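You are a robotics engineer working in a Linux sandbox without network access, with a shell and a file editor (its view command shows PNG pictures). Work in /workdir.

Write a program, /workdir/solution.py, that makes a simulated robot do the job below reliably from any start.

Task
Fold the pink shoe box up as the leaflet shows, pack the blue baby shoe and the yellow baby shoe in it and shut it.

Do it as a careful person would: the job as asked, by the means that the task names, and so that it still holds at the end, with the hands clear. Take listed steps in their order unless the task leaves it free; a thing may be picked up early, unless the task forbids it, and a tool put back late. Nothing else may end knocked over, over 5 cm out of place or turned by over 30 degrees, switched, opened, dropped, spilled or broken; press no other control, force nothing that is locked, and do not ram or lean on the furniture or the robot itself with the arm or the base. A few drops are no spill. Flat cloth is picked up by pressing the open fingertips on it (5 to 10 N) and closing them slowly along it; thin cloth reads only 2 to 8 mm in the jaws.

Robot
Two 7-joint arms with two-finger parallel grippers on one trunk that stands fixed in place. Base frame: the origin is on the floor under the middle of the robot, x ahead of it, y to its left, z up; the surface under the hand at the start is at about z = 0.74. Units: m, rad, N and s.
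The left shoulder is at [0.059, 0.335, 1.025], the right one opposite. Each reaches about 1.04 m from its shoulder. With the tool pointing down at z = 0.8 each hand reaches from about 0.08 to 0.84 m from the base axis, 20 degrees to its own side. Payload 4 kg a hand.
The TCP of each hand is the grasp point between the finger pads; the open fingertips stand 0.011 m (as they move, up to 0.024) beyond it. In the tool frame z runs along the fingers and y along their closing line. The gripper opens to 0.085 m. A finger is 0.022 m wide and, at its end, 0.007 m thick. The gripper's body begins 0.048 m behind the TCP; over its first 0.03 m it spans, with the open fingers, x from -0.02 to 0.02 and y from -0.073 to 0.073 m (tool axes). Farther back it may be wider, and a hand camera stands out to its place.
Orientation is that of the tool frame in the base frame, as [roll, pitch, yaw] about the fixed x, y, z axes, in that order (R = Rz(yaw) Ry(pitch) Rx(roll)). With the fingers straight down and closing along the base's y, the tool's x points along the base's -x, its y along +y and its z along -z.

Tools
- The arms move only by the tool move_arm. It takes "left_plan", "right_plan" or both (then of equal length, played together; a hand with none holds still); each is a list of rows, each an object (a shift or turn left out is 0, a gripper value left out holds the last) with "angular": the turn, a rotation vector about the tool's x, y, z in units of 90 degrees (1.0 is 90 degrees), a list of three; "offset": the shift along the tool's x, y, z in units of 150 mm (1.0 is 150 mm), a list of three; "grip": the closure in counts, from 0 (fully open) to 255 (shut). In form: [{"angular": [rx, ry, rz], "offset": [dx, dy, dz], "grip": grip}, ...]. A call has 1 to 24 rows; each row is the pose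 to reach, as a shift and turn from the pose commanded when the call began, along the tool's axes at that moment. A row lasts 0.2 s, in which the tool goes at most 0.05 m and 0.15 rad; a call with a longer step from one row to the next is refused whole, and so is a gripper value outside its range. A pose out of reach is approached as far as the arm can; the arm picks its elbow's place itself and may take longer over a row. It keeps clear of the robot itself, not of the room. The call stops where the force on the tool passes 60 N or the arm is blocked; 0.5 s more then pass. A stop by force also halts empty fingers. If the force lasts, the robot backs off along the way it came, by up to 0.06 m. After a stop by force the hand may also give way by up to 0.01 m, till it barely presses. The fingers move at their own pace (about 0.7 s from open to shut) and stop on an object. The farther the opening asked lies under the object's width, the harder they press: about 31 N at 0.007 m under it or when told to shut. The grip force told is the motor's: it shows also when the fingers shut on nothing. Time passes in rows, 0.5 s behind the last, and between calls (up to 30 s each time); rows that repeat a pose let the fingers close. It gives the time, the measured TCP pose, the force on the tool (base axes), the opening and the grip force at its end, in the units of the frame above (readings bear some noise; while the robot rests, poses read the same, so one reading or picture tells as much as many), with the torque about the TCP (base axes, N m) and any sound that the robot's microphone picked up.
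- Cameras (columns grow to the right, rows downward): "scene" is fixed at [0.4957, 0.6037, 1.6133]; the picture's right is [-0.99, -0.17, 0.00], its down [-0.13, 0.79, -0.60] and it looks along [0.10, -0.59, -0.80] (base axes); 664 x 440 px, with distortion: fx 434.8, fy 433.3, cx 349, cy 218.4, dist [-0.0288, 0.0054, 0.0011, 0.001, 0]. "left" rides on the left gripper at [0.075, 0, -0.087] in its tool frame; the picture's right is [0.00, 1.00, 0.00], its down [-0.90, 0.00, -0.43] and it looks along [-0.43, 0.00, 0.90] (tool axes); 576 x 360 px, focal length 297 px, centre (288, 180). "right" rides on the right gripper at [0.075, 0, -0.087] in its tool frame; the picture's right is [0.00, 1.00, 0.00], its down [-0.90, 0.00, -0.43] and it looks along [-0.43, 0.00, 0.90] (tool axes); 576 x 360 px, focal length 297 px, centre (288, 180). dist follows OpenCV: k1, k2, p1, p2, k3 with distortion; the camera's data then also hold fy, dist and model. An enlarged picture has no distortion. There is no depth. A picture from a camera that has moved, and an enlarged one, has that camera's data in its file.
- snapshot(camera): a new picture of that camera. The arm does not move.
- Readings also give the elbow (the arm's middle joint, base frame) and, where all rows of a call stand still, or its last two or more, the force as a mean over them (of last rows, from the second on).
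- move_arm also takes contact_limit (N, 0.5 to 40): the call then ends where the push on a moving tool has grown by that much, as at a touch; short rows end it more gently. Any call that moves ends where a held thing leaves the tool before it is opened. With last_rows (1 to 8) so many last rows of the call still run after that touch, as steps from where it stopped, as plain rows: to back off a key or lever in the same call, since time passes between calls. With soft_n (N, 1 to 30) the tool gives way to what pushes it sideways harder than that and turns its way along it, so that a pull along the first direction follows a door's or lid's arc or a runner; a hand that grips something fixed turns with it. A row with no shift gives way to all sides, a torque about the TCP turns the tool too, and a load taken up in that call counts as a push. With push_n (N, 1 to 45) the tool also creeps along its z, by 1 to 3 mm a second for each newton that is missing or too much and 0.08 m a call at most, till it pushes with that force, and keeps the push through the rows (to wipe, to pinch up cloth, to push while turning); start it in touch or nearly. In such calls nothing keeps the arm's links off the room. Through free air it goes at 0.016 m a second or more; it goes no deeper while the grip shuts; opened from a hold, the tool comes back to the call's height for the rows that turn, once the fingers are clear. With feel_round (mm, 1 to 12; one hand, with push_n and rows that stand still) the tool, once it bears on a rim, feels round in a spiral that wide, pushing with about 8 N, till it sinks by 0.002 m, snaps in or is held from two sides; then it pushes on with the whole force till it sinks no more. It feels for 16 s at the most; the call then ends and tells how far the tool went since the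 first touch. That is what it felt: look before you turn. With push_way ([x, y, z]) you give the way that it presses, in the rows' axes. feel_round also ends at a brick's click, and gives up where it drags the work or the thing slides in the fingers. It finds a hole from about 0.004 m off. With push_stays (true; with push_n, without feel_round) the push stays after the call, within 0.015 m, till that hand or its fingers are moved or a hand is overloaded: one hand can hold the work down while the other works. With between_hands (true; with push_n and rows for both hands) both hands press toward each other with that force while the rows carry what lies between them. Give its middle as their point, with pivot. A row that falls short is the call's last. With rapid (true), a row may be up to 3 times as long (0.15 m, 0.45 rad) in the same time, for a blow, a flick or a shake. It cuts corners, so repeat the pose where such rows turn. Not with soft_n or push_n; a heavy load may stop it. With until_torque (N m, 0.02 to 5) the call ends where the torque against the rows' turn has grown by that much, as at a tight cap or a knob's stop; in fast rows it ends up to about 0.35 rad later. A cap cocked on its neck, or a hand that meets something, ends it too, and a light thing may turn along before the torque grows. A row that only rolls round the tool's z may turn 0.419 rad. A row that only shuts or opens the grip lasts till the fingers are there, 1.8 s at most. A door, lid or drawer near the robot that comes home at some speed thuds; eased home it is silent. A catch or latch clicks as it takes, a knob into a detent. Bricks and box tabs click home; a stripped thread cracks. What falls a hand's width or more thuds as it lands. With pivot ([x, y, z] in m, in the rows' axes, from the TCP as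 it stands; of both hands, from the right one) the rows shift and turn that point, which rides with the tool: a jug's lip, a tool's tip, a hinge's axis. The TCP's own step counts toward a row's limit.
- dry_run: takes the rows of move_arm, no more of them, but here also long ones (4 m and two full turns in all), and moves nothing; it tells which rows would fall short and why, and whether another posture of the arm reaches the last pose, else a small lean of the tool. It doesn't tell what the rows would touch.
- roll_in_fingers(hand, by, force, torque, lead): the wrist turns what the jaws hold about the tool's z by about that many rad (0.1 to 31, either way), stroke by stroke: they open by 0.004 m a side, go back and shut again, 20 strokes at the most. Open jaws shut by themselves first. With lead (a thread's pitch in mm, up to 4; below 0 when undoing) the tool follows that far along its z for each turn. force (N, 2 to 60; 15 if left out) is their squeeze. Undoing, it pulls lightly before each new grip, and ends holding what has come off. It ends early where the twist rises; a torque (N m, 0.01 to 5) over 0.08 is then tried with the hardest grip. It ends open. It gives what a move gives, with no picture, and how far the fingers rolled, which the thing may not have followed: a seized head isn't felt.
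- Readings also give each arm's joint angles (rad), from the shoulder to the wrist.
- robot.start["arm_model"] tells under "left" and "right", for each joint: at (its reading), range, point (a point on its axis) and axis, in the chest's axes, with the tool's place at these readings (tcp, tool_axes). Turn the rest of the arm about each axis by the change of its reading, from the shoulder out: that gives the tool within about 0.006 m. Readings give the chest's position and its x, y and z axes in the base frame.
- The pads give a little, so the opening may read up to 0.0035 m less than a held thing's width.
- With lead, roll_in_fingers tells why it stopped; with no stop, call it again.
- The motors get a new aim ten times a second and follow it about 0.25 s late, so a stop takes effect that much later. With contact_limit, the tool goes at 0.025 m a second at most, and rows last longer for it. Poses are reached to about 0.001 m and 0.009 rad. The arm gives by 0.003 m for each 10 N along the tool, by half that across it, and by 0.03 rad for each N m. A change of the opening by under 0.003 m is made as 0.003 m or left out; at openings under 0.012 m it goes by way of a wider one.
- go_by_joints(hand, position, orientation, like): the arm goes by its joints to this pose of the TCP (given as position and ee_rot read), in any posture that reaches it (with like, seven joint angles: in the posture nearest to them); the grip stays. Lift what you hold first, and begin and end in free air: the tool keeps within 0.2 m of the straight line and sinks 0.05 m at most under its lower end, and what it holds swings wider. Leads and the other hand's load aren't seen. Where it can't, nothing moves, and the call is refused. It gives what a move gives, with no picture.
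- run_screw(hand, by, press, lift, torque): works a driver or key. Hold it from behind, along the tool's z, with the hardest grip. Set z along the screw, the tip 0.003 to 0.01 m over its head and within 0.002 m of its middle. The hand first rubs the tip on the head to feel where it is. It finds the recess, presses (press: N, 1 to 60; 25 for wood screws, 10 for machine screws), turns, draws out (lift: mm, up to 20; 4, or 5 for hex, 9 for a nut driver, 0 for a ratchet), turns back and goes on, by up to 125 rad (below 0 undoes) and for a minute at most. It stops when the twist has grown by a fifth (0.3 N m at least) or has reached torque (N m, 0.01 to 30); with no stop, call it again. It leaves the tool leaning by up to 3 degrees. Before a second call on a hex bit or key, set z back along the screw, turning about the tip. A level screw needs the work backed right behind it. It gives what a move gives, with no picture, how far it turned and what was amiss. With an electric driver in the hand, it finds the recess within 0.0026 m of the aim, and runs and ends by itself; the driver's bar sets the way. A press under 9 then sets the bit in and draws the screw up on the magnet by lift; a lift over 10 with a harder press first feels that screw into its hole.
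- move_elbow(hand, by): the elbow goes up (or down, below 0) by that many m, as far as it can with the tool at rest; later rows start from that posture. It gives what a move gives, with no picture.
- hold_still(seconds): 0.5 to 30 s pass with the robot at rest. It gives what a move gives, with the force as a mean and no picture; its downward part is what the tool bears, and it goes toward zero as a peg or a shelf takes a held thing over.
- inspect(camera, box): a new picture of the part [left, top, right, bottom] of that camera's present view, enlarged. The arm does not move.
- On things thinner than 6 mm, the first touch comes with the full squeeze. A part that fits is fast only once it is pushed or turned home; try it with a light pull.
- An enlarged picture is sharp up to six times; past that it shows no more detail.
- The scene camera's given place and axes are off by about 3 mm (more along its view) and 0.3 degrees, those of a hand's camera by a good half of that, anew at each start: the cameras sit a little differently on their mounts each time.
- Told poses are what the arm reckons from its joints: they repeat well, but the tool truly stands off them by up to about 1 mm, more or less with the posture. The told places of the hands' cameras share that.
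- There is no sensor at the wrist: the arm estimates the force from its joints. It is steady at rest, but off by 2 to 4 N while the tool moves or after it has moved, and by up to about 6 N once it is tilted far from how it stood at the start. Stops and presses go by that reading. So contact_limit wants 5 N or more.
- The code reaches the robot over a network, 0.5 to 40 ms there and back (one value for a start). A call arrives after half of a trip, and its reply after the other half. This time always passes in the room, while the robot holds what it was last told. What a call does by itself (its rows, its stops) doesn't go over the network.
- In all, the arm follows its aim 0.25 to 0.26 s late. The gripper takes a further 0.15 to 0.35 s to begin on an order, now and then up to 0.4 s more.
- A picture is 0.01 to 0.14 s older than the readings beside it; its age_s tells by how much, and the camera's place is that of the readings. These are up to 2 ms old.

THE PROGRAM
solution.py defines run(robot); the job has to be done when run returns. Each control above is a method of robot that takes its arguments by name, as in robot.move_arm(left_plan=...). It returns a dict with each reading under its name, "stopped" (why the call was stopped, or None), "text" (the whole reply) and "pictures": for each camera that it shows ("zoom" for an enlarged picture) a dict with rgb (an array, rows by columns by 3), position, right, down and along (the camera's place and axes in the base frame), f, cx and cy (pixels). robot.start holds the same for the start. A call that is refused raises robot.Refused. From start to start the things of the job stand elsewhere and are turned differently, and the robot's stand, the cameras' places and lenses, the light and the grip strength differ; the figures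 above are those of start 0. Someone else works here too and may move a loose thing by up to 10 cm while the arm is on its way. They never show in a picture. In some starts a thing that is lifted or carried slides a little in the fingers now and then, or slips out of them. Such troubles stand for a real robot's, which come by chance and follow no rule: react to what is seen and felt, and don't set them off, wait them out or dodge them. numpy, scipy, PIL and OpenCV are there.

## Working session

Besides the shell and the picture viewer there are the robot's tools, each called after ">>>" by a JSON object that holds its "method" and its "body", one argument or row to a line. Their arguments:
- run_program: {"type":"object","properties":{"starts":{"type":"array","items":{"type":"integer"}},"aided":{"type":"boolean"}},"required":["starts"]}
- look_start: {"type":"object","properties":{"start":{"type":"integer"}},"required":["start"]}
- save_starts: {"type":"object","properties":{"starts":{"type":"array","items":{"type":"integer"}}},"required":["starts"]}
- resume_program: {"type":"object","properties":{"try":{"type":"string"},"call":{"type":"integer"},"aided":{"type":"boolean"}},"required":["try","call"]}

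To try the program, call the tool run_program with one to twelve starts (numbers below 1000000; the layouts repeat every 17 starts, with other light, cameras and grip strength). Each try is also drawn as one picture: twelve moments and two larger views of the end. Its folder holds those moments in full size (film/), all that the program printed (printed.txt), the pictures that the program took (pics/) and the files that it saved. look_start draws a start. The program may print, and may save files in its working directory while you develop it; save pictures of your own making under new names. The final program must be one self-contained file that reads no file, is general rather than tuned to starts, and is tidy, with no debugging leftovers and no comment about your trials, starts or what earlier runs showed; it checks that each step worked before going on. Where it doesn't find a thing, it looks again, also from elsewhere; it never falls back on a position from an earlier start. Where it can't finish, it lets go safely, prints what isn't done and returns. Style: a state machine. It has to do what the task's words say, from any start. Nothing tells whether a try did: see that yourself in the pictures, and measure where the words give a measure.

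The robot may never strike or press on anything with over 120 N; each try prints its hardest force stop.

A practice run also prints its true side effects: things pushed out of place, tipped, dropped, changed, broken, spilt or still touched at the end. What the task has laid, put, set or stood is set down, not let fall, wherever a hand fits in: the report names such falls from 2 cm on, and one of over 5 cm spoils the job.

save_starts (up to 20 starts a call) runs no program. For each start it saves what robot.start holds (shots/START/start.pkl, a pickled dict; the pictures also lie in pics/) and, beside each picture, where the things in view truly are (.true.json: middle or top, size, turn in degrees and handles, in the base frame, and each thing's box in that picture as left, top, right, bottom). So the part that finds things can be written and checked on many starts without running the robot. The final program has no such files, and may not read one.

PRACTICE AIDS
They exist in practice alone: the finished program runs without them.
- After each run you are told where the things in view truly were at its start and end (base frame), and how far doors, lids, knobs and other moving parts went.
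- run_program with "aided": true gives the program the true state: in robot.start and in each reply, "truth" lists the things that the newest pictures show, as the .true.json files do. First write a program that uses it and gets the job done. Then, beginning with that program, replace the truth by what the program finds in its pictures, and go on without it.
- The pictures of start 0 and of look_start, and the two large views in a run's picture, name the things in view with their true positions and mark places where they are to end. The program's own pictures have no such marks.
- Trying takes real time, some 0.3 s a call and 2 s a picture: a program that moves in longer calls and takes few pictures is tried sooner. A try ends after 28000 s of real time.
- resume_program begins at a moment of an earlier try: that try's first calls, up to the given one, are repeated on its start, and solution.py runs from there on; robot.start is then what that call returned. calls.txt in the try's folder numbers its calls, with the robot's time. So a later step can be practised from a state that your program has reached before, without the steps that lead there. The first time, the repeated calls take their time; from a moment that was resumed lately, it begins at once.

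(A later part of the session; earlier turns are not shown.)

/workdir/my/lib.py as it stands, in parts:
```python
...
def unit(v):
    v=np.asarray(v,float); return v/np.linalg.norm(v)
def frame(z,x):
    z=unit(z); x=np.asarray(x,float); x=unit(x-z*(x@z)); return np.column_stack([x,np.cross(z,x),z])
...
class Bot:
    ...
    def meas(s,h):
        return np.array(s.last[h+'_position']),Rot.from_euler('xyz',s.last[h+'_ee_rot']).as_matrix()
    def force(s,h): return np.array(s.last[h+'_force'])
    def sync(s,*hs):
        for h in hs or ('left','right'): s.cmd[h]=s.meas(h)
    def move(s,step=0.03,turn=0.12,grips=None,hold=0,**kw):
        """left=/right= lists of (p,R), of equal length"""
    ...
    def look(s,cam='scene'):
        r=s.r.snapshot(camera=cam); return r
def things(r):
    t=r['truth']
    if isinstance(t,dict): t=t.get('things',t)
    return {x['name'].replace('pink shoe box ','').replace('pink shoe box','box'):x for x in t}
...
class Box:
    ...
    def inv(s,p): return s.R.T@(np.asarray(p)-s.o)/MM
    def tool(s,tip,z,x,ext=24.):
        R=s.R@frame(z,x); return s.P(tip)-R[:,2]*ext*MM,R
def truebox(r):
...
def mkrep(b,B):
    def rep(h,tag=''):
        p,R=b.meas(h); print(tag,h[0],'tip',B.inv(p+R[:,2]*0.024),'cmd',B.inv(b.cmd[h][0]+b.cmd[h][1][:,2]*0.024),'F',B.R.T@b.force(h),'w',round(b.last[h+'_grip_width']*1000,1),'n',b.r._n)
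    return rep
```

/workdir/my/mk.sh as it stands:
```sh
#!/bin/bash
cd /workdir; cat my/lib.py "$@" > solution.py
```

>>> {"method": "run_program", "body": {
  "starts": [15],
  "aided": true
}}

```text
start 15: the program ran to its end; ended at 90 s after 42 calls; force stops 0; side effects: shoe box is still touched; picture: runs/008_start15/film.png
truly, at the start (base frame, m): pink shoe box middle [0.441, 0.015, 0.741], turned -98.0 degrees; blue baby shoe middle [0.403, 0.27, 0.755], turned -162.0 degrees; pink shoe box inside top [0.442, 0.015, 0.743], turned -98.0 degrees; yellow baby shoe middle [0.401, -0.229, 0.755], turned 150.0 degrees; pink shoe box left back ear middle [0.557, 0.123, 0.741], turned to 0.0 degrees (shut 90.0, open 0.0); pink shoe box left side middle [0.458, 0.137, 0.741], turned to 0.0 degrees (shut 90.0, open 0.0); pink shoe box right back ear middle [0.522, -0.121, 0.741], turned to 0.0 degrees (shut 90.0, open 0.0); pink shoe box right side middle [0.423, -0.107, 0.741], turned to 0.0 degrees (shut 90.0, open 0.0); pink shoe box left lid wing middle [0.654, 0.098, 0.741], turned to 0.0 degrees (shut 90.0, open 0.0); pink shoe box left front ear middle [0.359, 0.151, 0.741], turned to -0.0 degrees (shut 90.0, open 0.0); pink shoe box right lid wing middle [0.622, -0.124, 0.741], turned to 0.0 degrees (shut 90.0, open 0.0); duster middle [0.564, 0.555, 0.759], its own corners [[0.633, 0.6, 0.741], [0.612, 0.526, 0.758], [0.474, 0.504, 0.741], [0.477, 0.587, 0.751]], 24% lying open; pink shoe box right front ear middle [0.324, -0.092, 0.741], turned to -0.0 degrees (shut 90.0, open 0.0); pink shoe box back wall middle [0.54, 0.001, 0.741], turned to -0.0 degrees (shut 90.0, open 0.0); pink shoe box lid middle [0.635, -0.013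, 0.741], turned to 0.0 degrees (shut 90.0, open 0.0); pink shoe box front wall middle [0.341, 0.03, 0.741], turned to -0.0 degrees (shut 90.0, open 0.0)
truly, at the end (base frame, m): pink shoe box middle [0.441, 0.016, 0.741], turned -98.0 degrees; blue baby shoe middle [0.403, 0.27, 0.755], turned -162.0 degrees; pink shoe box inside top [0.443, 0.016, 0.743], turned -98.0 degrees; yellow baby shoe middle [0.401, -0.229, 0.755], turned 150.0 degrees; pink shoe box left side middle [0.459, 0.135, 0.753], turned to 24.8 degrees (shut 90.0, open 0.0); pink shoe box right side middle [0.424, -0.106, 0.742], turned to 0.1 degrees (shut 90.0, open 0.0); pink shoe box left front ear middle [0.36, 0.15, 0.753], turned to -0.0 degrees (shut 90.0, open 0.0); pink shoe box back wall middle [0.541, 0.001, 0.741], turned to 0.0 degrees (shut 90.0, open 0.0); pink shoe box left back ear middle [0.558, 0.121, 0.753], turned to 0.0 degrees (shut 90.0, open 0.0); pink shoe box front wall middle [0.342, 0.03, 0.741], turned to -0.0 degrees (shut 90.0, open 0.0); pink shoe box right back ear middle [0.523, -0.12, 0.742], turned to 0.1 degrees (shut 90.0, open 0.0); pink shoe box wall top middle [0.312, 0.035, 0.742], turned to -0.0 degrees (shut 90.0, open 0.0); pink shoe box right front ear middle [0.325, -0.092, 0.742], turned to -0.0 degrees (shut 90.0, open 0.0); pink shoe box inner wall middle [0.283, 0.039, 0.742], turned to -0.0 degrees (shut 90.0, open 0.0); pink shoe box lid middle [0.636, -0.012, 0.742], turned to -0.0 degrees (shut 90.0, open 0.0); pink shoe box left lid wing middle [0.655, 0.098, 0.742], turned to -0.0 degrees (shut 90.0, open 0.0)
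truly, parts that move: pink shoe box left back ear turns from 90 (shut) to 0 (open) degrees: 0 at the start, 0 to 0 on the way, 0 at the end; pink shoe box left side turns from 90 (shut) to 0 (open) degrees: 0 at the start, 0 to 55.4 on the way, 24.8 at the end; pink shoe box right back ear turns from 90 (shut) to 0 (open) degrees: 0 at the start, 0 to 0.1 on the way, 0.1 at the end; pink shoe box right side turns from 90 (shut) to 0 (open) degrees: 0 at the start, 0 to 0.1 on the way, 0.1 at the end; pink shoe box left lid wing turns from 90 (shut) to 0 (open) degrees: 0 at the start, 0 to 0 on the way, -0 at the end; pink shoe box left front ear turns from 90 (shut) to 0 (open) degrees: -0 at the start, -0 to -0 on the way, -0 at the end; pink shoe box right lid wing turns from 90 (shut) to 0 (open) degrees: 0 at the start, 0 to 0 on the way, 0 at the end; pink shoe box right front ear turns from 90 (shut) to 0 (open) degrees: -0 at the start, -0 to -0 on the way, -0 at the end
 l tip [ -0.2 167.9   0.2] cmd [ -0. 168.   0.] F [-0.1 -2.3 -0.1] w 0.0 n 4
 r tip [  0.9 -19.4   3.1] cmd [ -0. -20.  -6.] F [-3.1 -5.3 22.4] w 0.0 n 4
153 l tip [  0.1 160.3   0.4] cmd [  0. 153.   0.] F [-0.4  9.7 -2.2] w 0.0 n 5
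150 l tip [  0.  160.3   0.5] cmd [  0. 150.   0.] F [-0.2 13.7 -2.1] w 0.0 n 6
10 l tip [ -0.1 159.4   8.6] cmd [  0.  149.9   9.5] F [ 2.9 11.8 -4.4] w 0.0 n 7
lsid=9 | box [0.441, 0.015, 0.741] -98.0 tilt 0
20 l tip [ -0.2 157.4  16.9] cmd [ -0.  148.2  16.8] F [ 2.7 10.6 -1.8] w 0.0 n 9
lsid=18 | box [0.441, 0.015, 0.741] -98.0 tilt 0
30 l tip [  0.  154.6  24.1] cmd [ -0.  145.3  23.6] F [ 1.1 12.6 -1.3] w 0.0 n 11
lsid=26 | box [0.441, 0.015, 0.741] -98.0 tilt 0
45 l tip [ -0.1 147.5  34.9] cmd [ -0.  138.7  32.5] F [-1.2 13.3  3.9] w 0.0 n 13
lsid=40 | box [0.441, 0.015, 0.741] -98.0 tilt 0
60 l tip [  0.1 137.3  44.3] cmd [  0.  130.   39.4] F [-0.4 10.4  7.4] w 0.0 n 15
lsid=55 | box [0.441, 0.015, 0.741] -98.0 tilt 0
lsid=25 | box [0.441, 0.015, 0.741] -98.0 tilt 0
lsid=25 | box [0.441, 0.015, 0.741] -98.0 tilt 0
125 l tip [ -0.7 125.1  25.6] cmd [ -0. 125.  25.] F [-0.5 -1.5 -0.8] w 0.0 n 22
lsid=25 | box [0.441, 0.015, 0.741] -98.0 tilt 0
back l tip [ -0.4 149.9  25.3] cmd [  0. 150.  25.] F [-1.5 -2.4 -2.4] w 0.0 n 24
lsid=25 | box [0.441, 0.015, 0.741] -98.0 tilt 0
115 l tip [ -0.2 115.   25.7] cmd [  0. 115.  25.] F [ 0.6 -1.   0.1] w 0.0 n 26
lsid=25 | box [0.441, 0.015, 0.741] -98.0 tilt 0
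back l tip [ -0.7 139.7  25.5] cmd [  0. 140.  25.] F [ 0.1 -2.3 -2.6] w 0.0 n 28
lsid=25 | box [0.441, 0.015, 0.741] -98.0 tilt 0
109 l tip [ -0.3 108.8  25.7] cmd [ -0. 109.  25.] F [ 0.9 -0.4  1.2] w 0.0 n 30
lsid=25 | box [0.441, 0.015, 0.741] -98.0 tilt 0
back l tip [ -0.5 133.8  25.3] cmd [  0. 134.  25.] F [ 0.4 -0.7 -2.9] w 0.0 n 32
lsid=25 | box [0.441, 0.015, 0.741] -98.0 tilt 0
100 l tip [-0.5 99.7 25.3] cmd [ -0. 100.  25.] F [-0.2 -1.1 -2.4] w 0.0 n 34
lsid=25 | box [0.441, 0.016, 0.741] -98.0 tilt 0
back l tip [  0.  124.8  25.8] cmd [ -0. 125.  25.] F [ 0.1 -3.1 -1.7] w 0.0 n 36
lsid=25 | box [0.441, 0.016, 0.741] -98.0 tilt 0
90 l tip [-0.3 89.9 25. ] cmd [-0. 90. 25.] F [-0.   0.3 -1.4] w 0.0 n 38
lsid=25 | box [0.441, 0.016, 0.741] -98.0 tilt 0
back l tip [ -0.5 115.2  25.3] cmd [  0. 115.  25.] F [-0.2 -2.2 -1.5] w 0.0 n 40
lsid=25 | box [0.441, 0.016, 0.741] -98.0 tilt 0
lsid=25 | box [0.441, 0.016, 0.741] -98.0 tilt 0
```

```bash
cd /workdir
cat > my/e1.py <<'E'
def run(robot):
    b=Bot(robot)
    B=truebox(robot.start); rep=mkrep(b,B)
    dn=[0,0,-1]
    zr=[0,0.6,-1]
    X=[0,-1,0]
    b.move(left=[B.tool([0,170,100],dn,X)],right=[B.tool([0,-50,100],zr,[-1,0,0])],grips=dict(left=255,right=255))
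    b.sync()
    b.move(left=[B.tool([0,170,10],dn,X)],right=[B.tool([0,-50,15],zr,[-1,0,0])])
    b.move(left=[B.tool([0,168,0],dn,X)],right=[B.tool([0,-50,-6],zr,[-1,0,0])],step=0.005,hold=2)
    b.move(left=[B.tool([0,150,0],dn,X)],step=0.003,hold=2)
    def ang(tag=''): 
        T=things(b.look('left')); p,R=b.meas('left')
        print(tag,T.get('left side',{}).get('now'),'tilt',T.get('box',{}).get('tilt'),B.inv(p+R[:,2]*0.024),B.R.T@b.force('left'))
    def arc(th,d=10):
        t=np.radians(th); r=53.2-d
        return B.tool([0,96.5+r*np.cos(t)+10.6+1.5*np.sin(t),r*np.sin(t)+2*min(1,th/10)],dn,X)
    b.move(left=[arc(th) for th in range(5,66,5)],step=0.004,hold=2); ang(65)
    def push(th,r=42):
        t=np.radians(th); tl=np.radians(np.clip(th-90,0,90)*0.0)
        return B.tool([0,96.5+r*np.cos(t)+10.6+1.5*np.sin(t),r*np.sin(t)-1.5*np.cos(t)+1.5],dn,X)
    last=65
    for th in (80,90,90,110,130,150,170):
        b.move(left=[push(a) for a in np.arange(last,th+1,5)],step=0.006,hold=2); ang(f'at {th}')
        if th==90 and last==50:
            pass
        b.move(left=[push(a,42 if a>=90 else 38) for a in np.arange(th,49,-10)]+[B.tool([0,160,30],dn,X)],step=0.01,hold=2); ang('  free')
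        last=50
    robot.hold_still(seconds=30); ang('30s')
    b.move(left=[push(a) for a in np.arange(60,171,5)],step=0.006,hold=2); ang(f'at 170')
    robot.hold_still(seconds=30); ang('held 30s')
    b.move(left=[push(a,42 if a>=90 else 38) for a in np.arange(170,49,-10)]+[B.tool([0,160,30],dn,X)],step=0.01,hold=2); ang('  free')
E
my/mk.sh my/e1.py
```

```text
(no output)
```

>>> {"method": "run_program", "body": {
  "starts": [15],
  "aided": true
}}

```text
start 15: the program ran to its end; ended at 139 s after 45 calls; force stops 0; side effects: shoe box is still touched; picture: runs/009_start15/film.png
truly, at the start (base frame, m): pink shoe box middle [0.441, 0.015, 0.741], turned -98.0 degrees; blue baby shoe middle [0.403, 0.27, 0.755], turned -162.0 degrees; pink shoe box inside top [0.442, 0.015, 0.743], turned -98.0 degrees; yellow baby shoe middle [0.401, -0.229, 0.755], turned 150.0 degrees; pink shoe box left back ear middle [0.557, 0.123, 0.741], turned to 0.0 degrees (shut 90.0, open 0.0); pink shoe box left side middle [0.458, 0.137, 0.741], turned to 0.0 degrees (shut 90.0, open 0.0); pink shoe box right back ear middle [0.522, -0.121, 0.741], turned to 0.0 degrees (shut 90.0, open 0.0); pink shoe box right side middle [0.423, -0.107, 0.741], turned to 0.0 degrees (shut 90.0, open 0.0); pink shoe box left lid wing middle [0.654, 0.098, 0.741], turned to 0.0 degrees (shut 90.0, open 0.0); pink shoe box left front ear middle [0.359, 0.151, 0.741], turned to -0.0 degrees (shut 90.0, open 0.0); pink shoe box right lid wing middle [0.622, -0.124, 0.741], turned to 0.0 degrees (shut 90.0, open 0.0); duster middle [0.564, 0.555, 0.759], its own corners [[0.633, 0.6, 0.741], [0.612, 0.526, 0.758], [0.474, 0.504, 0.741], [0.477, 0.587, 0.751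]], 24% lying open; pink shoe box right front ear middle [0.324, -0.092, 0.741], turned to -0.0 degrees (shut 90.0, open 0.0); pink shoe box back wall middle [0.54, 0.001, 0.741], turned to -0.0 degrees (shut 90.0, open 0.0); pink shoe box lid middle [0.635, -0.013, 0.741], turned to 0.0 degrees (shut 90.0, open 0.0); pink shoe box front wall middle [0.341, 0.03, 0.741], turned to -0.0 degrees (shut 90.0, open 0.0)
truly, at the end (base frame, m): pink shoe box middle [0.442, 0.015, 0.741], turned -98.0 degrees; blue baby shoe middle [0.403, 0.27, 0.755], turned -162.0 degrees; pink shoe box inside top [0.444, 0.015, 0.743], turned -98.0 degrees; yellow baby shoe middle [0.401, -0.229, 0.755], turned 150.0 degrees; pink shoe box right side middle [0.424, -0.107, 0.742], turned to 0.1 degrees (shut 90.0, open 0.0); pink shoe box left side middle [0.455, 0.108, 0.768], turned to 96.0 degrees (shut 90.0, open 0.0); pink shoe box left front ear middle [0.368, 0.141, 0.77], turned to -44.1 degrees (shut 90.0, open 0.0); pink shoe box left back ear middle [0.549, 0.115, 0.77], turned to -44.1 degrees (shut 90.0, open 0.0); pink shoe box right back ear middle [0.523, -0.121, 0.742], turned to 0.1 degrees (shut 90.0, open 0.0); pink shoe box back wall middle [0.542, 0.001, 0.741], turned to 0.1 degrees (shut 90.0, open 0.0); pink shoe box right front ear middle [0.325, -0.092, 0.742], turned to 0.0 degrees (shut 90.0, open 0.0); pink shoe box front wall middle [0.342, 0.03, 0.742], turned to 0.0 degrees (shut 90.0, open 0.0); pink shoe box wall top middle [0.313, 0.034, 0.742], turned to -0.0 degrees (shut 90.0, open 0.0); pink shoe box inner wall middle [0.283, 0.038, 0.742], turned to -0.0 degrees (shut 90.0, open 0.0); pink shoe box lid middle [0.636, -0.013, 0.742], turned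 to -0.1 degrees (shut 90.0, open 0.0); pink shoe box right lid wing middle [0.623, -0.124, 0.742], turned to 0.0 degrees (shut 90.0, open 0.0)
truly, parts that move: pink shoe box left back ear turns from 90 (shut) to 0 (open) degrees: 0 at the start, -77.1 to 0 on the way, -44.1 at the end; pink shoe box left side turns from 90 (shut) to 0 (open) degrees: 0 at the start, 0 to 160.5 on the way, 96 at the end; pink shoe box right back ear turns from 90 (shut) to 0 (open) degrees: 0 at the start, 0 to 0.1 on the way, 0.1 at the end; pink shoe box right side turns from 90 (shut) to 0 (open) degrees: 0 at the start, 0 to 0.1 on the way, 0.1 at the end; pink shoe box left lid wing turns from 90 (shut) to 0 (open) degrees: 0 at the start, 0 to 0 on the way, 0 at the end; pink shoe box left front ear turns from 90 (shut) to 0 (open) degrees: -0 at the start, -77.1 to -0 on the way, -44.1 at the end; pink shoe box right lid wing turns from 90 (shut) to 0 (open) degrees: 0 at the start, 0 to 0 on the way, 0 at the end; pink shoe box right front ear turns from 90 (shut) to 0 (open) degrees: -0 at the start, -0 to -0 on the way, 0 at the end
65 61.6 tilt 0 [ -0.8 132.7  46.8] [-4.9 10.7 11.3]
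at 80 78.2 tilt 0 [ -0.4 118.7  52.4] [-4.5  9.  17. ]
  free 38.5 tilt 0 [ -0.3 159.1  31. ] [-0.7 -2.7 -4.1]
at 90 90.0 tilt 0 [ -0.7 108.5  44.3] [-0.4  3.3 -1.3]
  free 44.9 tilt 0 [ -0.8 159.   30.5] [-0.3 -0.7 -3.1]
at 90 89.9 tilt 0 [ -0.6 108.8  44.2] [ 0.7  4.  -1.5]
  free 47.7 tilt 0 [ -0.4 159.3  30.6] [-0.4 -2.5 -0.8]
at 110 109.3 tilt 0 [-0.6 94.3 42.4] [-0.1  5.6 -1.5]
  free 55.7 tilt 0 [ -0.4 159.4  30.2] [-0.6 -3.6 -1. ]
at 130 129.1 tilt 0 [-0.9 81.1 35.7] [-1.   1.7  0.3]
  free 66.5 tilt 0 [ -0.8 159.1  30.4] [ 0.1 -3.6 -2.6]
at 150 143.5 tilt 0 [-0.4 73.1 27.9] [-0.4  7.5  6.6]
  free 77.7 tilt 0 [ -0.4 159.4  30.7] [ 2.1 -0.9 -1.9]
at 170 160.0 tilt 0 [-0.7 66.9 17.2] [-4.4  4.9 12. ]
  free 86.6 tilt 0 [ -0.7 159.2  30.5] [ 0.4 -2.6 -1.5]
30s 86.6 tilt 0 [ -0.7 159.2  30.5] [ 0.4 -2.6 -1.5]
at 170 160.4 tilt 0 [-0.7 67.3 17. ] [-2.2  6.9 11.7]
held 30s 160.5 tilt 0 [-0.7 67.3 17. ] [-2.2  6.9 11.7]
  free 96.0 tilt 0 [ -0.4 159.1  30.2] [-0.7 -2.  -1.9]
```

```bash
cd /workdir
python3 - <<'E'
s=open('my/e1.py').read()
i=s.index('    last=65')
s=s[:i]+'''    def free(th): 
        b.move(left=[push(a,42 if a>=90 else 38) for a in np.arange(th,49,-10)]+[B.tool([0,160,30],dn,X)],step=0.01,hold=2); ang('  free')
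    def to(th,a0=60): b.move(left=[push(a) for a in np.arange(a0,th+1,5)],step=0.006,hold=2)
    to(125,65); ang('at'); free(125)
    for T in (0,0,5,15,30,60,120,240):
        to(125)
        for k in range(int(np.ceil(T/30))): robot.hold_still(seconds=min(T,30))
        free(125); print(T,b.last['time'])
    for th in (130,135,140):
        to(th); ang('at'); free(th)
'''
s=s.replace("print(tag,T.get('left side',{}).get('now'),","print(tag,[T.get(n,{}).get('now') for n in ('left side','left front ear','left back ear')],")
open('my/e1.py','w').write(s)
E
my/mk.sh my/e1.py
```

```text
(no output)
```

>>> {"method": "run_program", "body": {
  "starts": [15],
  "aided": true
}}

```text
start 15: the program ran to its end; ended at 588 s after 63 calls; force stops 0; side effects: shoe box is still touched; picture: runs/010_start15/film.png
truly, at the start (base frame, m): pink shoe box middle [0.441, 0.015, 0.741], turned -98.0 degrees; blue baby shoe middle [0.403, 0.27, 0.755], turned -162.0 degrees; pink shoe box inside top [0.442, 0.015, 0.743], turned -98.0 degrees; yellow baby shoe middle [0.401, -0.229, 0.755], turned 150.0 degrees; pink shoe box left back ear middle [0.557, 0.123, 0.741], turned to 0.0 degrees (shut 90.0, open 0.0); pink shoe box left side middle [0.458, 0.137, 0.741], turned to 0.0 degrees (shut 90.0, open 0.0); pink shoe box right back ear middle [0.522, -0.121, 0.741], turned to 0.0 degrees (shut 90.0, open 0.0); pink shoe box right side middle [0.423, -0.107, 0.741], turned to 0.0 degrees (shut 90.0, open 0.0); pink shoe box left lid wing middle [0.654, 0.098, 0.741], turned to 0.0 degrees (shut 90.0, open 0.0); pink shoe box left front ear middle [0.359, 0.151, 0.741], turned to -0.0 degrees (shut 90.0, open 0.0); pink shoe box right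 lid wing middle [0.622, -0.124, 0.741], turned to 0.0 degrees (shut 90.0, open 0.0); duster middle [0.564, 0.555, 0.759], its own corners [[0.633, 0.6, 0.741], [0.612, 0.526, 0.758], [0.474, 0.504, 0.741], [0.477, 0.587, 0.751]], 24% lying open; pink shoe box right front ear middle [0.324, -0.092, 0.741], turned to -0.0 degrees (shut 90.0, open 0.0); pink shoe box back wall middle [0.54, 0.001, 0.741], turned to -0.0 degrees (shut 90.0, open 0.0); pink shoe box lid middle [0.635, -0.013, 0.741], turned to 0.0 degrees (shut 90.0, open 0.0); pink shoe box front wall middle [0.341, 0.03, 0.741], turned to -0.0 degrees (shut 90.0, open 0.0)
truly, at the end (base frame, m): pink shoe box middle [0.442, 0.015, 0.741], turned -98.0 degrees; blue baby shoe middle [0.403, 0.27, 0.755], turned -162.0 degrees; pink shoe box inside top [0.444, 0.015, 0.743], turned -98.0 degrees; yellow baby shoe middle [0.401, -0.229, 0.755], turned 150.0 degrees; pink shoe box left side middle [0.456, 0.116, 0.768], turned to 79.2 degrees (shut 90.0, open 0.0); pink shoe box right side middle [0.425, -0.107, 0.742], turned to 0.2 degrees (shut 90.0, open 0.0); pink shoe box left front ear middle [0.357, 0.13, 0.767], turned to -0.9 degrees (shut 90.0, open 0.0); pink shoe box back wall middle [0.542, 0.001, 0.741], turned to 0.1 degrees (shut 90.0, open 0.0); pink shoe box right back ear middle [0.524, -0.12, 0.742], turned to 0.1 degrees (shut 90.0, open 0.0); pink shoe box left back ear middle [0.555, 0.102, 0.767], turned to -0.9 degrees (shut 90.0, open 0.0); pink shoe box front wall middle [0.342, 0.03, 0.742], turned to 0.0 degrees (shut 90.0, open 0.0); pink shoe box right front ear middle [0.326, -0.092, 0.742], turned to -0.0 degrees (shut 90.0, open 0.0); pink shoe box wall top middle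 [0.312, 0.034, 0.742], turned to -0.0 degrees (shut 90.0, open 0.0); pink shoe box inner wall middle [0.283, 0.038, 0.742], turned to -0.0 degrees (shut 90.0, open 0.0); pink shoe box lid middle [0.636, -0.012, 0.742], turned to -0.0 degrees (shut 90.0, open 0.0); pink shoe box right lid wing middle [0.624, -0.124, 0.742], turned to 0.0 degrees (shut 90.0, open 0.0)
truly, parts that move: pink shoe box left back ear turns from 90 (shut) to 0 (open) degrees: 0 at the start, -5.8 to 0 on the way, -0.9 at the end; pink shoe box left side turns from 90 (shut) to 0 (open) degrees: 0 at the start, 0 to 137.7 on the way, 79.2 at the end; pink shoe box right back ear turns from 90 (shut) to 0 (open) degrees: 0 at the start, 0 to 0.1 on the way, 0.1 at the end; pink shoe box right side turns from 90 (shut) to 0 (open) degrees: 0 at the start, 0 to 0.2 on the way, 0.2 at the end; pink shoe box left lid wing turns from 90 (shut) to 0 (open) degrees: 0 at the start, 0 to 0 on the way, 0 at the end; pink shoe box left front ear turns from 90 (shut) to 0 (open) degrees: -0 at the start, -5.8 to -0 on the way, -0.9 at the end; pink shoe box right lid wing turns from 90 (shut) to 0 (open) degrees: 0 at the start, 0 to 0 on the way, 0 at the end; pink shoe box right front ear turns from 90 (shut) to 0 (open) degrees: -0 at the start, -0 to -0 on the way, -0 at the end
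65 [60.7, -0.0, 0.0] tilt 0 [ -1.1 133.7  46.4] [-1.5 10.  10.2]
at [124.2, -0.0, 0.0] tilt 0 [-1.5 85.  36.5] [-1.   3.7 -0.3]
  free [63.3, -0.0, 0.0] tilt 0 [ -0.9 159.4  29.4] [ 1.1 -1.6 -2.4]
  free [67.3, -0.0, 0.0] tilt 0 [ -0.9 159.5  30.2] [ 2.  -0.6 -2.4]
0 27.2
  free [69.4, -0.0, 0.0] tilt 0 [ -1.2 159.8  29.8] [ 0.  -0.7 -2.2]
0 35.2
  free [73.5, -0.0, 0.0] tilt 0 [ -1.1 159.   30.2] [-0.3 -2.4 -1.2]
5 48.6
  free [73.6, 0.0, 0.0] tilt 0 [ -1.  159.7  29.9] [-0.3 -1.7 -2.5]
15 72.1
  free [73.8, 0.0, 0.0] tilt 0 [ -1.2 159.5  29.9] [ 0.1 -2.  -2.1]
30 110.6
  free [74.1, 0.0, 0.0] tilt 0 [ -1.1 159.4  29.8] [ 1.3 -3.3 -1.9]
60 179.6
  free [74.3, 0.0, 0.0] tilt 0 [ -1.2 159.7  29.4] [-1.2 -0.5 -1.3]
120 309.7
  free [74.5, 0.0, 0.0] tilt 0 [ -0.9 160.1  30.1] [ 0.1 -1.  -0.3]
240 562.0
at [130.1, 0.0, 0.0] tilt 0 [-1.1 81.3 34.7] [0.5 0.4 1.8]
  free [75.5, 0.0, 0.0] tilt 0 [ -1.2 159.5  30. ] [-0.5 -1.8 -2. ]
at [134.8, -0.9, -0.9] tilt 0 [-1.4 78.9 32.1] [1.1 2.1 0.8]
  free [77.4, -1.1, -1.1] tilt 0 [ -1.1 159.5  29.3] [ 0.2 -2.9 -2.6]
at [137.7, -5.8, -5.8] tilt 0 [-0.8 77.2 30.8] [0.2 5.  1.6]
  free [79.2, -0.9, -0.9] tilt 0 [ -0.9 159.5  29.8] [ 1.5 -2.2 -2.2]
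```

```bash
cd /workdir
cat > my/e2.py <<'E'
import pickle
def run(robot):
    b=Bot(robot); B=truebox(robot.start); out={'B':(B.o,B.R)}
    def campose(pos,along,down):
        # tool pose that puts the camera there
        C=np.column_stack([np.cross(unit(down),unit(along)),unit(down),unit(along)])
        Ct=np.column_stack([[0,1,0],unit([-0.903,0,-0.43]),unit([-0.43,0,0.903])])
        R=C@Ct.T
        return np.asarray(pos)-R@[0.075,0,-0.087],R
    def shot(name,cam,boxes):
        r=b.look(cam); out[name]=(r['pictures'][cam],b.meas('left'),b.meas('right'))
        for i,bx in enumerate(boxes): out[name+str(i)]=(robot.inspect(camera=cam,box=bx)['pictures']['zoom'],b.meas('left'),b.meas('right'))
    fw=B.R@[1,0,0]
    for name,u in (('f',-90),('b',190)):
        b.move(left=[campose(B.P(u,40,330),[0,0,-1],fw)],right=[(np.array([0.45,-0.35,1.05]),frame([0,0,-1],[-1,0,0]))])
        shot(name,'left',[[220,60,420,185],[220,150,420,275]])
    P=np.array([0.5,-0.2,0.92])
    b.move(left=[campose([0.5,0.27,1.03],[0,-1,0],[0,0,1])],right=[(P,frame([0,0,-1],[-1,0,0]))],grips=dict(left=0,right=255))
    shot('hx','left',[[160,60,416,220]])
    b.move(right=[(P,frame([0,0,-1],[0,-1,0]))],grips=dict(right=255))
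    shot('hy','left',[[160,60,416,220]])
    b.move(right=[(P,frame([0,0,-1],[0,-1,0]))],grips=dict(right=0),hold=5)
    shot('ho','left',[[160,60,416,220]])
    for g in (50,100,150,200,230):
        b.move(right=[(P,frame([0,0,-1],[0,-1,0]))],grips=dict(right=g),hold=3); print(g,b.last['right_grip_width'])
    print(b.last['text'])
    pickle.dump(out,open('out.pkl','wb'))
E
my/mk.sh my/e2.py
```

```text
(no output)
```

>>> {"method": "run_program", "body": {
  "starts": [15],
  "aided": true
}}

```text
start 15: the program ran to its end; ended at 24 s after 22 calls; force stops 0; side effects: none; picture: runs/011_start15/film.png
truly, at the start (base frame, m): pink shoe box middle [0.441, 0.015, 0.741], turned -98.0 degrees; blue baby shoe middle [0.403, 0.27, 0.755], turned -162.0 degrees; pink shoe box inside top [0.442, 0.015, 0.743], turned -98.0 degrees; yellow baby shoe middle [0.401, -0.229, 0.755], turned 150.0 degrees; pink shoe box left back ear middle [0.557, 0.123, 0.741], turned to 0.0 degrees (shut 90.0, open 0.0); pink shoe box left side middle [0.458, 0.137, 0.741], turned to 0.0 degrees (shut 90.0, open 0.0); pink shoe box right back ear middle [0.522, -0.121, 0.741], turned to 0.0 degrees (shut 90.0, open 0.0); pink shoe box right side middle [0.423, -0.107, 0.741], turned to 0.0 degrees (shut 90.0, open 0.0); pink shoe box left lid wing middle [0.654, 0.098, 0.741], turned to 0.0 degrees (shut 90.0, open 0.0); pink shoe box left front ear middle [0.359, 0.151, 0.741], turned to -0.0 degrees (shut 90.0, open 0.0); pink shoe box right lid wing middle [0.622, -0.124, 0.741], turned to 0.0 degrees (shut 90.0, open 0.0); duster middle [0.564, 0.555, 0.759], its own corners [[0.633, 0.6, 0.741], [0.612, 0.526, 0.758], [0.474, 0.504, 0.741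], [0.477, 0.587, 0.751]], 24% lying open; pink shoe box right front ear middle [0.324, -0.092, 0.741], turned to -0.0 degrees (shut 90.0, open 0.0); pink shoe box back wall middle [0.54, 0.001, 0.741], turned to -0.0 degrees (shut 90.0, open 0.0); pink shoe box lid middle [0.635, -0.013, 0.741], turned to 0.0 degrees (shut 90.0, open 0.0); pink shoe box front wall middle [0.341, 0.03, 0.741], turned to -0.0 degrees (shut 90.0, open 0.0)
truly, at the end (base frame, m): pink shoe box middle [0.441, 0.015, 0.741], turned -98.0 degrees; blue baby shoe middle [0.403, 0.27, 0.755], turned -162.0 degrees; pink shoe box inside top [0.442, 0.015, 0.743], turned -98.0 degrees; yellow baby shoe middle [0.401, -0.229, 0.755], turned 150.0 degrees; pink shoe box right back ear middle [0.522, -0.121, 0.741], turned to 0.0 degrees (shut 90.0, open 0.0); pink shoe box right side middle [0.423, -0.107, 0.741], turned to 0.0 degrees (shut 90.0, open 0.0); pink shoe box right lid wing middle [0.622, -0.124, 0.741], turned to 0.0 degrees (shut 90.0, open 0.0); pink shoe box back wall middle [0.54, 0.001, 0.741], turned to -0.0 degrees (shut 90.0, open 0.0); pink shoe box right front ear middle [0.324, -0.092, 0.741], turned to -0.0 degrees (shut 90.0, open 0.0); pink shoe box lid middle [0.635, -0.013, 0.741], turned to 0.0 degrees (shut 90.0, open 0.0); pink shoe box left front ear middle [0.359, 0.151, 0.741], turned to -0.0 degrees (shut 90.0, open 0.0); pink shoe box front wall middle [0.341, 0.03, 0.741], turned to -0.0 degrees (shut 90.0, open 0.0); pink shoe box left side middle [0.458, 0.137, 0.741], turned to 0.0 degrees (shut 90.0, open 0.0); pink shoe box lid flap middle [0.725, -0.026, 0.741], turned to 0.0 degrees (shut 90.0, open 0.0); pink shoe box wall top middle [0.311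, 0.034, 0.741], turned to -0.0 degrees (shut 90.0, open 0.0); pink shoe box inner wall middle [0.282, 0.038, 0.741], turned to -0.0 degrees (shut 90.0, open 0.0)
truly, parts that move: pink shoe box left back ear turns from 90 (shut) to 0 (open) degrees: 0 at the start, 0 to 0 on the way, 0 at the end; pink shoe box left side turns from 90 (shut) to 0 (open) degrees: 0 at the start, 0 to 0 on the way, 0 at the end; pink shoe box right back ear turns from 90 (shut) to 0 (open) degrees: 0 at the start, 0 to 0 on the way, 0 at the end; pink shoe box right side turns from 90 (shut) to 0 (open) degrees: 0 at the start, 0 to 0 on the way, 0 at the end; pink shoe box left lid wing turns from 90 (shut) to 0 (open) degrees: 0 at the start, 0 to 0 on the way, 0 at the end; pink shoe box left front ear turns from 90 (shut) to 0 (open) degrees: -0 at the start, -0 to -0 on the way, -0 at the end; pink shoe box right lid wing turns from 90 (shut) to 0 (open) degrees: 0 at the start, 0 to 0 on the way, 0 at the end; pink shoe box right front ear turns from 90 (shut) to 0 (open) degrees: -0 at the start, -0 to -0 on the way, -0 at the end
50 0.0684
100 0.0524
150 0.0352
200 0.0184
230 0.0088
time: 24.5
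left_position: [0.3768, 0.1771, 1.06]
left_ee_rot: [3.14, 1.129, 1.569]
left_force: [2.2, -3.1, -1.4]
left_mean force: [2.24, -3.03, -1.42]
left_wrist_torque: [0.02, 0.12, -0.14]
left_grip_width: 0.0853
left_grasp_force: 0.0
left_joint angles: [-0.48, 1.906, -2.929, 2.087, 1.155, 1.759, 3.06]
left_elbow: [0.4051, 0.5301, 0.8879]
right_position: [0.4986, -0.1992, 0.9196]
right_ee_rot: [-3.135, 0.0, -1.824]
right_force: [1.4, -0.5, 1.3]
right_mean force: [1.39, -0.46, 1.23]
right_wrist_torque: [0.15, 0.16, -0.08]
right_grip_width: 0.0088
right_grasp_force: 0.0
right_joint angles: [-0.312, 1.452, -2.059, 1.646, 1.405, 2.046, 3.058]
right_elbow: [0.4529, -0.472, 1.0799]
right joints allow a turn about the tool's z of: [6.283, 0.0]
chest position: [0.0002, -0.0001, 1.0249]
chest axes: [[1.0, 0.0, 0.0], [0.0, 1.0, 0.0], [0.0, 0.0, 1.0]]
```

```bash
cd /workdir; cat > my/rect.py <<'E'
import pickle,numpy as np,cv2
from PIL import Image
o=pickle.load(open('runs/011_start15/out.pkl','rb'))
def proj(pic,P):
    d=P-pic['position']; z=d@pic['along']
    return pic['cx']+pic['f']*(d@pic['right'])/z, pic['cy']+pic['f']*(d@pic['down'])/z
def rect(pic,O,A,Bv,a,b,s):
    aa,bb=np.meshgrid(np.arange(a[0],a[1],1/s),np.arange(b[1],b[0],-1/s))
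    P=O+aa[...,None]*A*1e-3+bb[...,None]*Bv*1e-3
    x,y=proj(pic,P)
    return cv2.remap(pic['rgb'],(x-0.5).astype('f4'),(y-0.5).astype('f4'),cv2.INTER_LINEAR)
def grid(im,a,b,s,st=10):
    ov=im.copy()
    for x in range(int(np.ceil(a[0]/st))*st,a[1],st):
        c=int((x-a[0])*s); cv2.line(ov,(c,0),(c,im.shape[0]),(255,255,0) if x%50==0 else (0,255,255),1)
    for y in range(int(np.ceil(b[0]/st))*st,b[1],st):
        c=int((b[1]-y)*s); cv2.line(ov,(0,c),(im.shape[1],c),(255,255,0) if y%50==0 else (0,255,255),1)
    im=cv2.addWeighted(im,0.8,ov,0.2,0)
    for x in range(int(np.ceil(a[0]/50))*50,a[1],50): cv2.putText(im,str(x),(int((x-a[0])*s),12),0,0.45,(255,255,0),1)
    for y in range(int(np.ceil(b[0]/50))*50,b[1],50): cv2.putText(im,str(y),(0,int((b[1]-y)*s)),0,0.45,(255,255,0),1)
    return im
if __name__=='__main__':
    O,R=o['B']; O=O+[0,0,0.003]; s=3.6;a=(-200,320);b=(-160,160)
    im=None
    for n in ['f','b','f0','f1','b0','b1']:
        r=rect(o[n][0],O,R[:,0],R[:,1],a,b,s)
        if im is None: im=r
        else:
            m=cv2.erode((r.sum(2)>0).astype('u1'),np.ones((9,9)))>0
            if n=='b': m[:,:int(270*s)]=False
            im[m]=r[m]
    Image.fromarray(grid(im,a,b,s)).save('my/blank.png')
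    ims=[]
    for n,ax in (('hx',0),('hy',1),('ho',1)):
        p,Rr=o[n][2]; a=(-110,110); b=(-40,220); s=3
        r=rect(o[n][0],p,Rr[:,ax],-Rr[:,2],a,b,s); z=rect(o[n+'0'][0],p,Rr[:,ax],-Rr[:,2],a,b,s)
        m=cv2.erode((z.sum(2)>0).astype('u1'),np.ones((5,5)))>0; r[m]=z[m]
        r=(255*(r/255)**0.6).astype('u1')
        ims.append(grid(r,a,b,s)); print(n,Rr.T@(o[n][0]['position']-p))
    Image.fromarray(np.hstack(ims)).save('my/hand.png')
E
python3 my/rect.py
```

```text
hx [ 0.12369926  0.48919413 -0.10910074]
hy [-0.44221537  0.24093448 -0.10897571]
ho [-0.44200008  0.23955712 -0.11128172]
```

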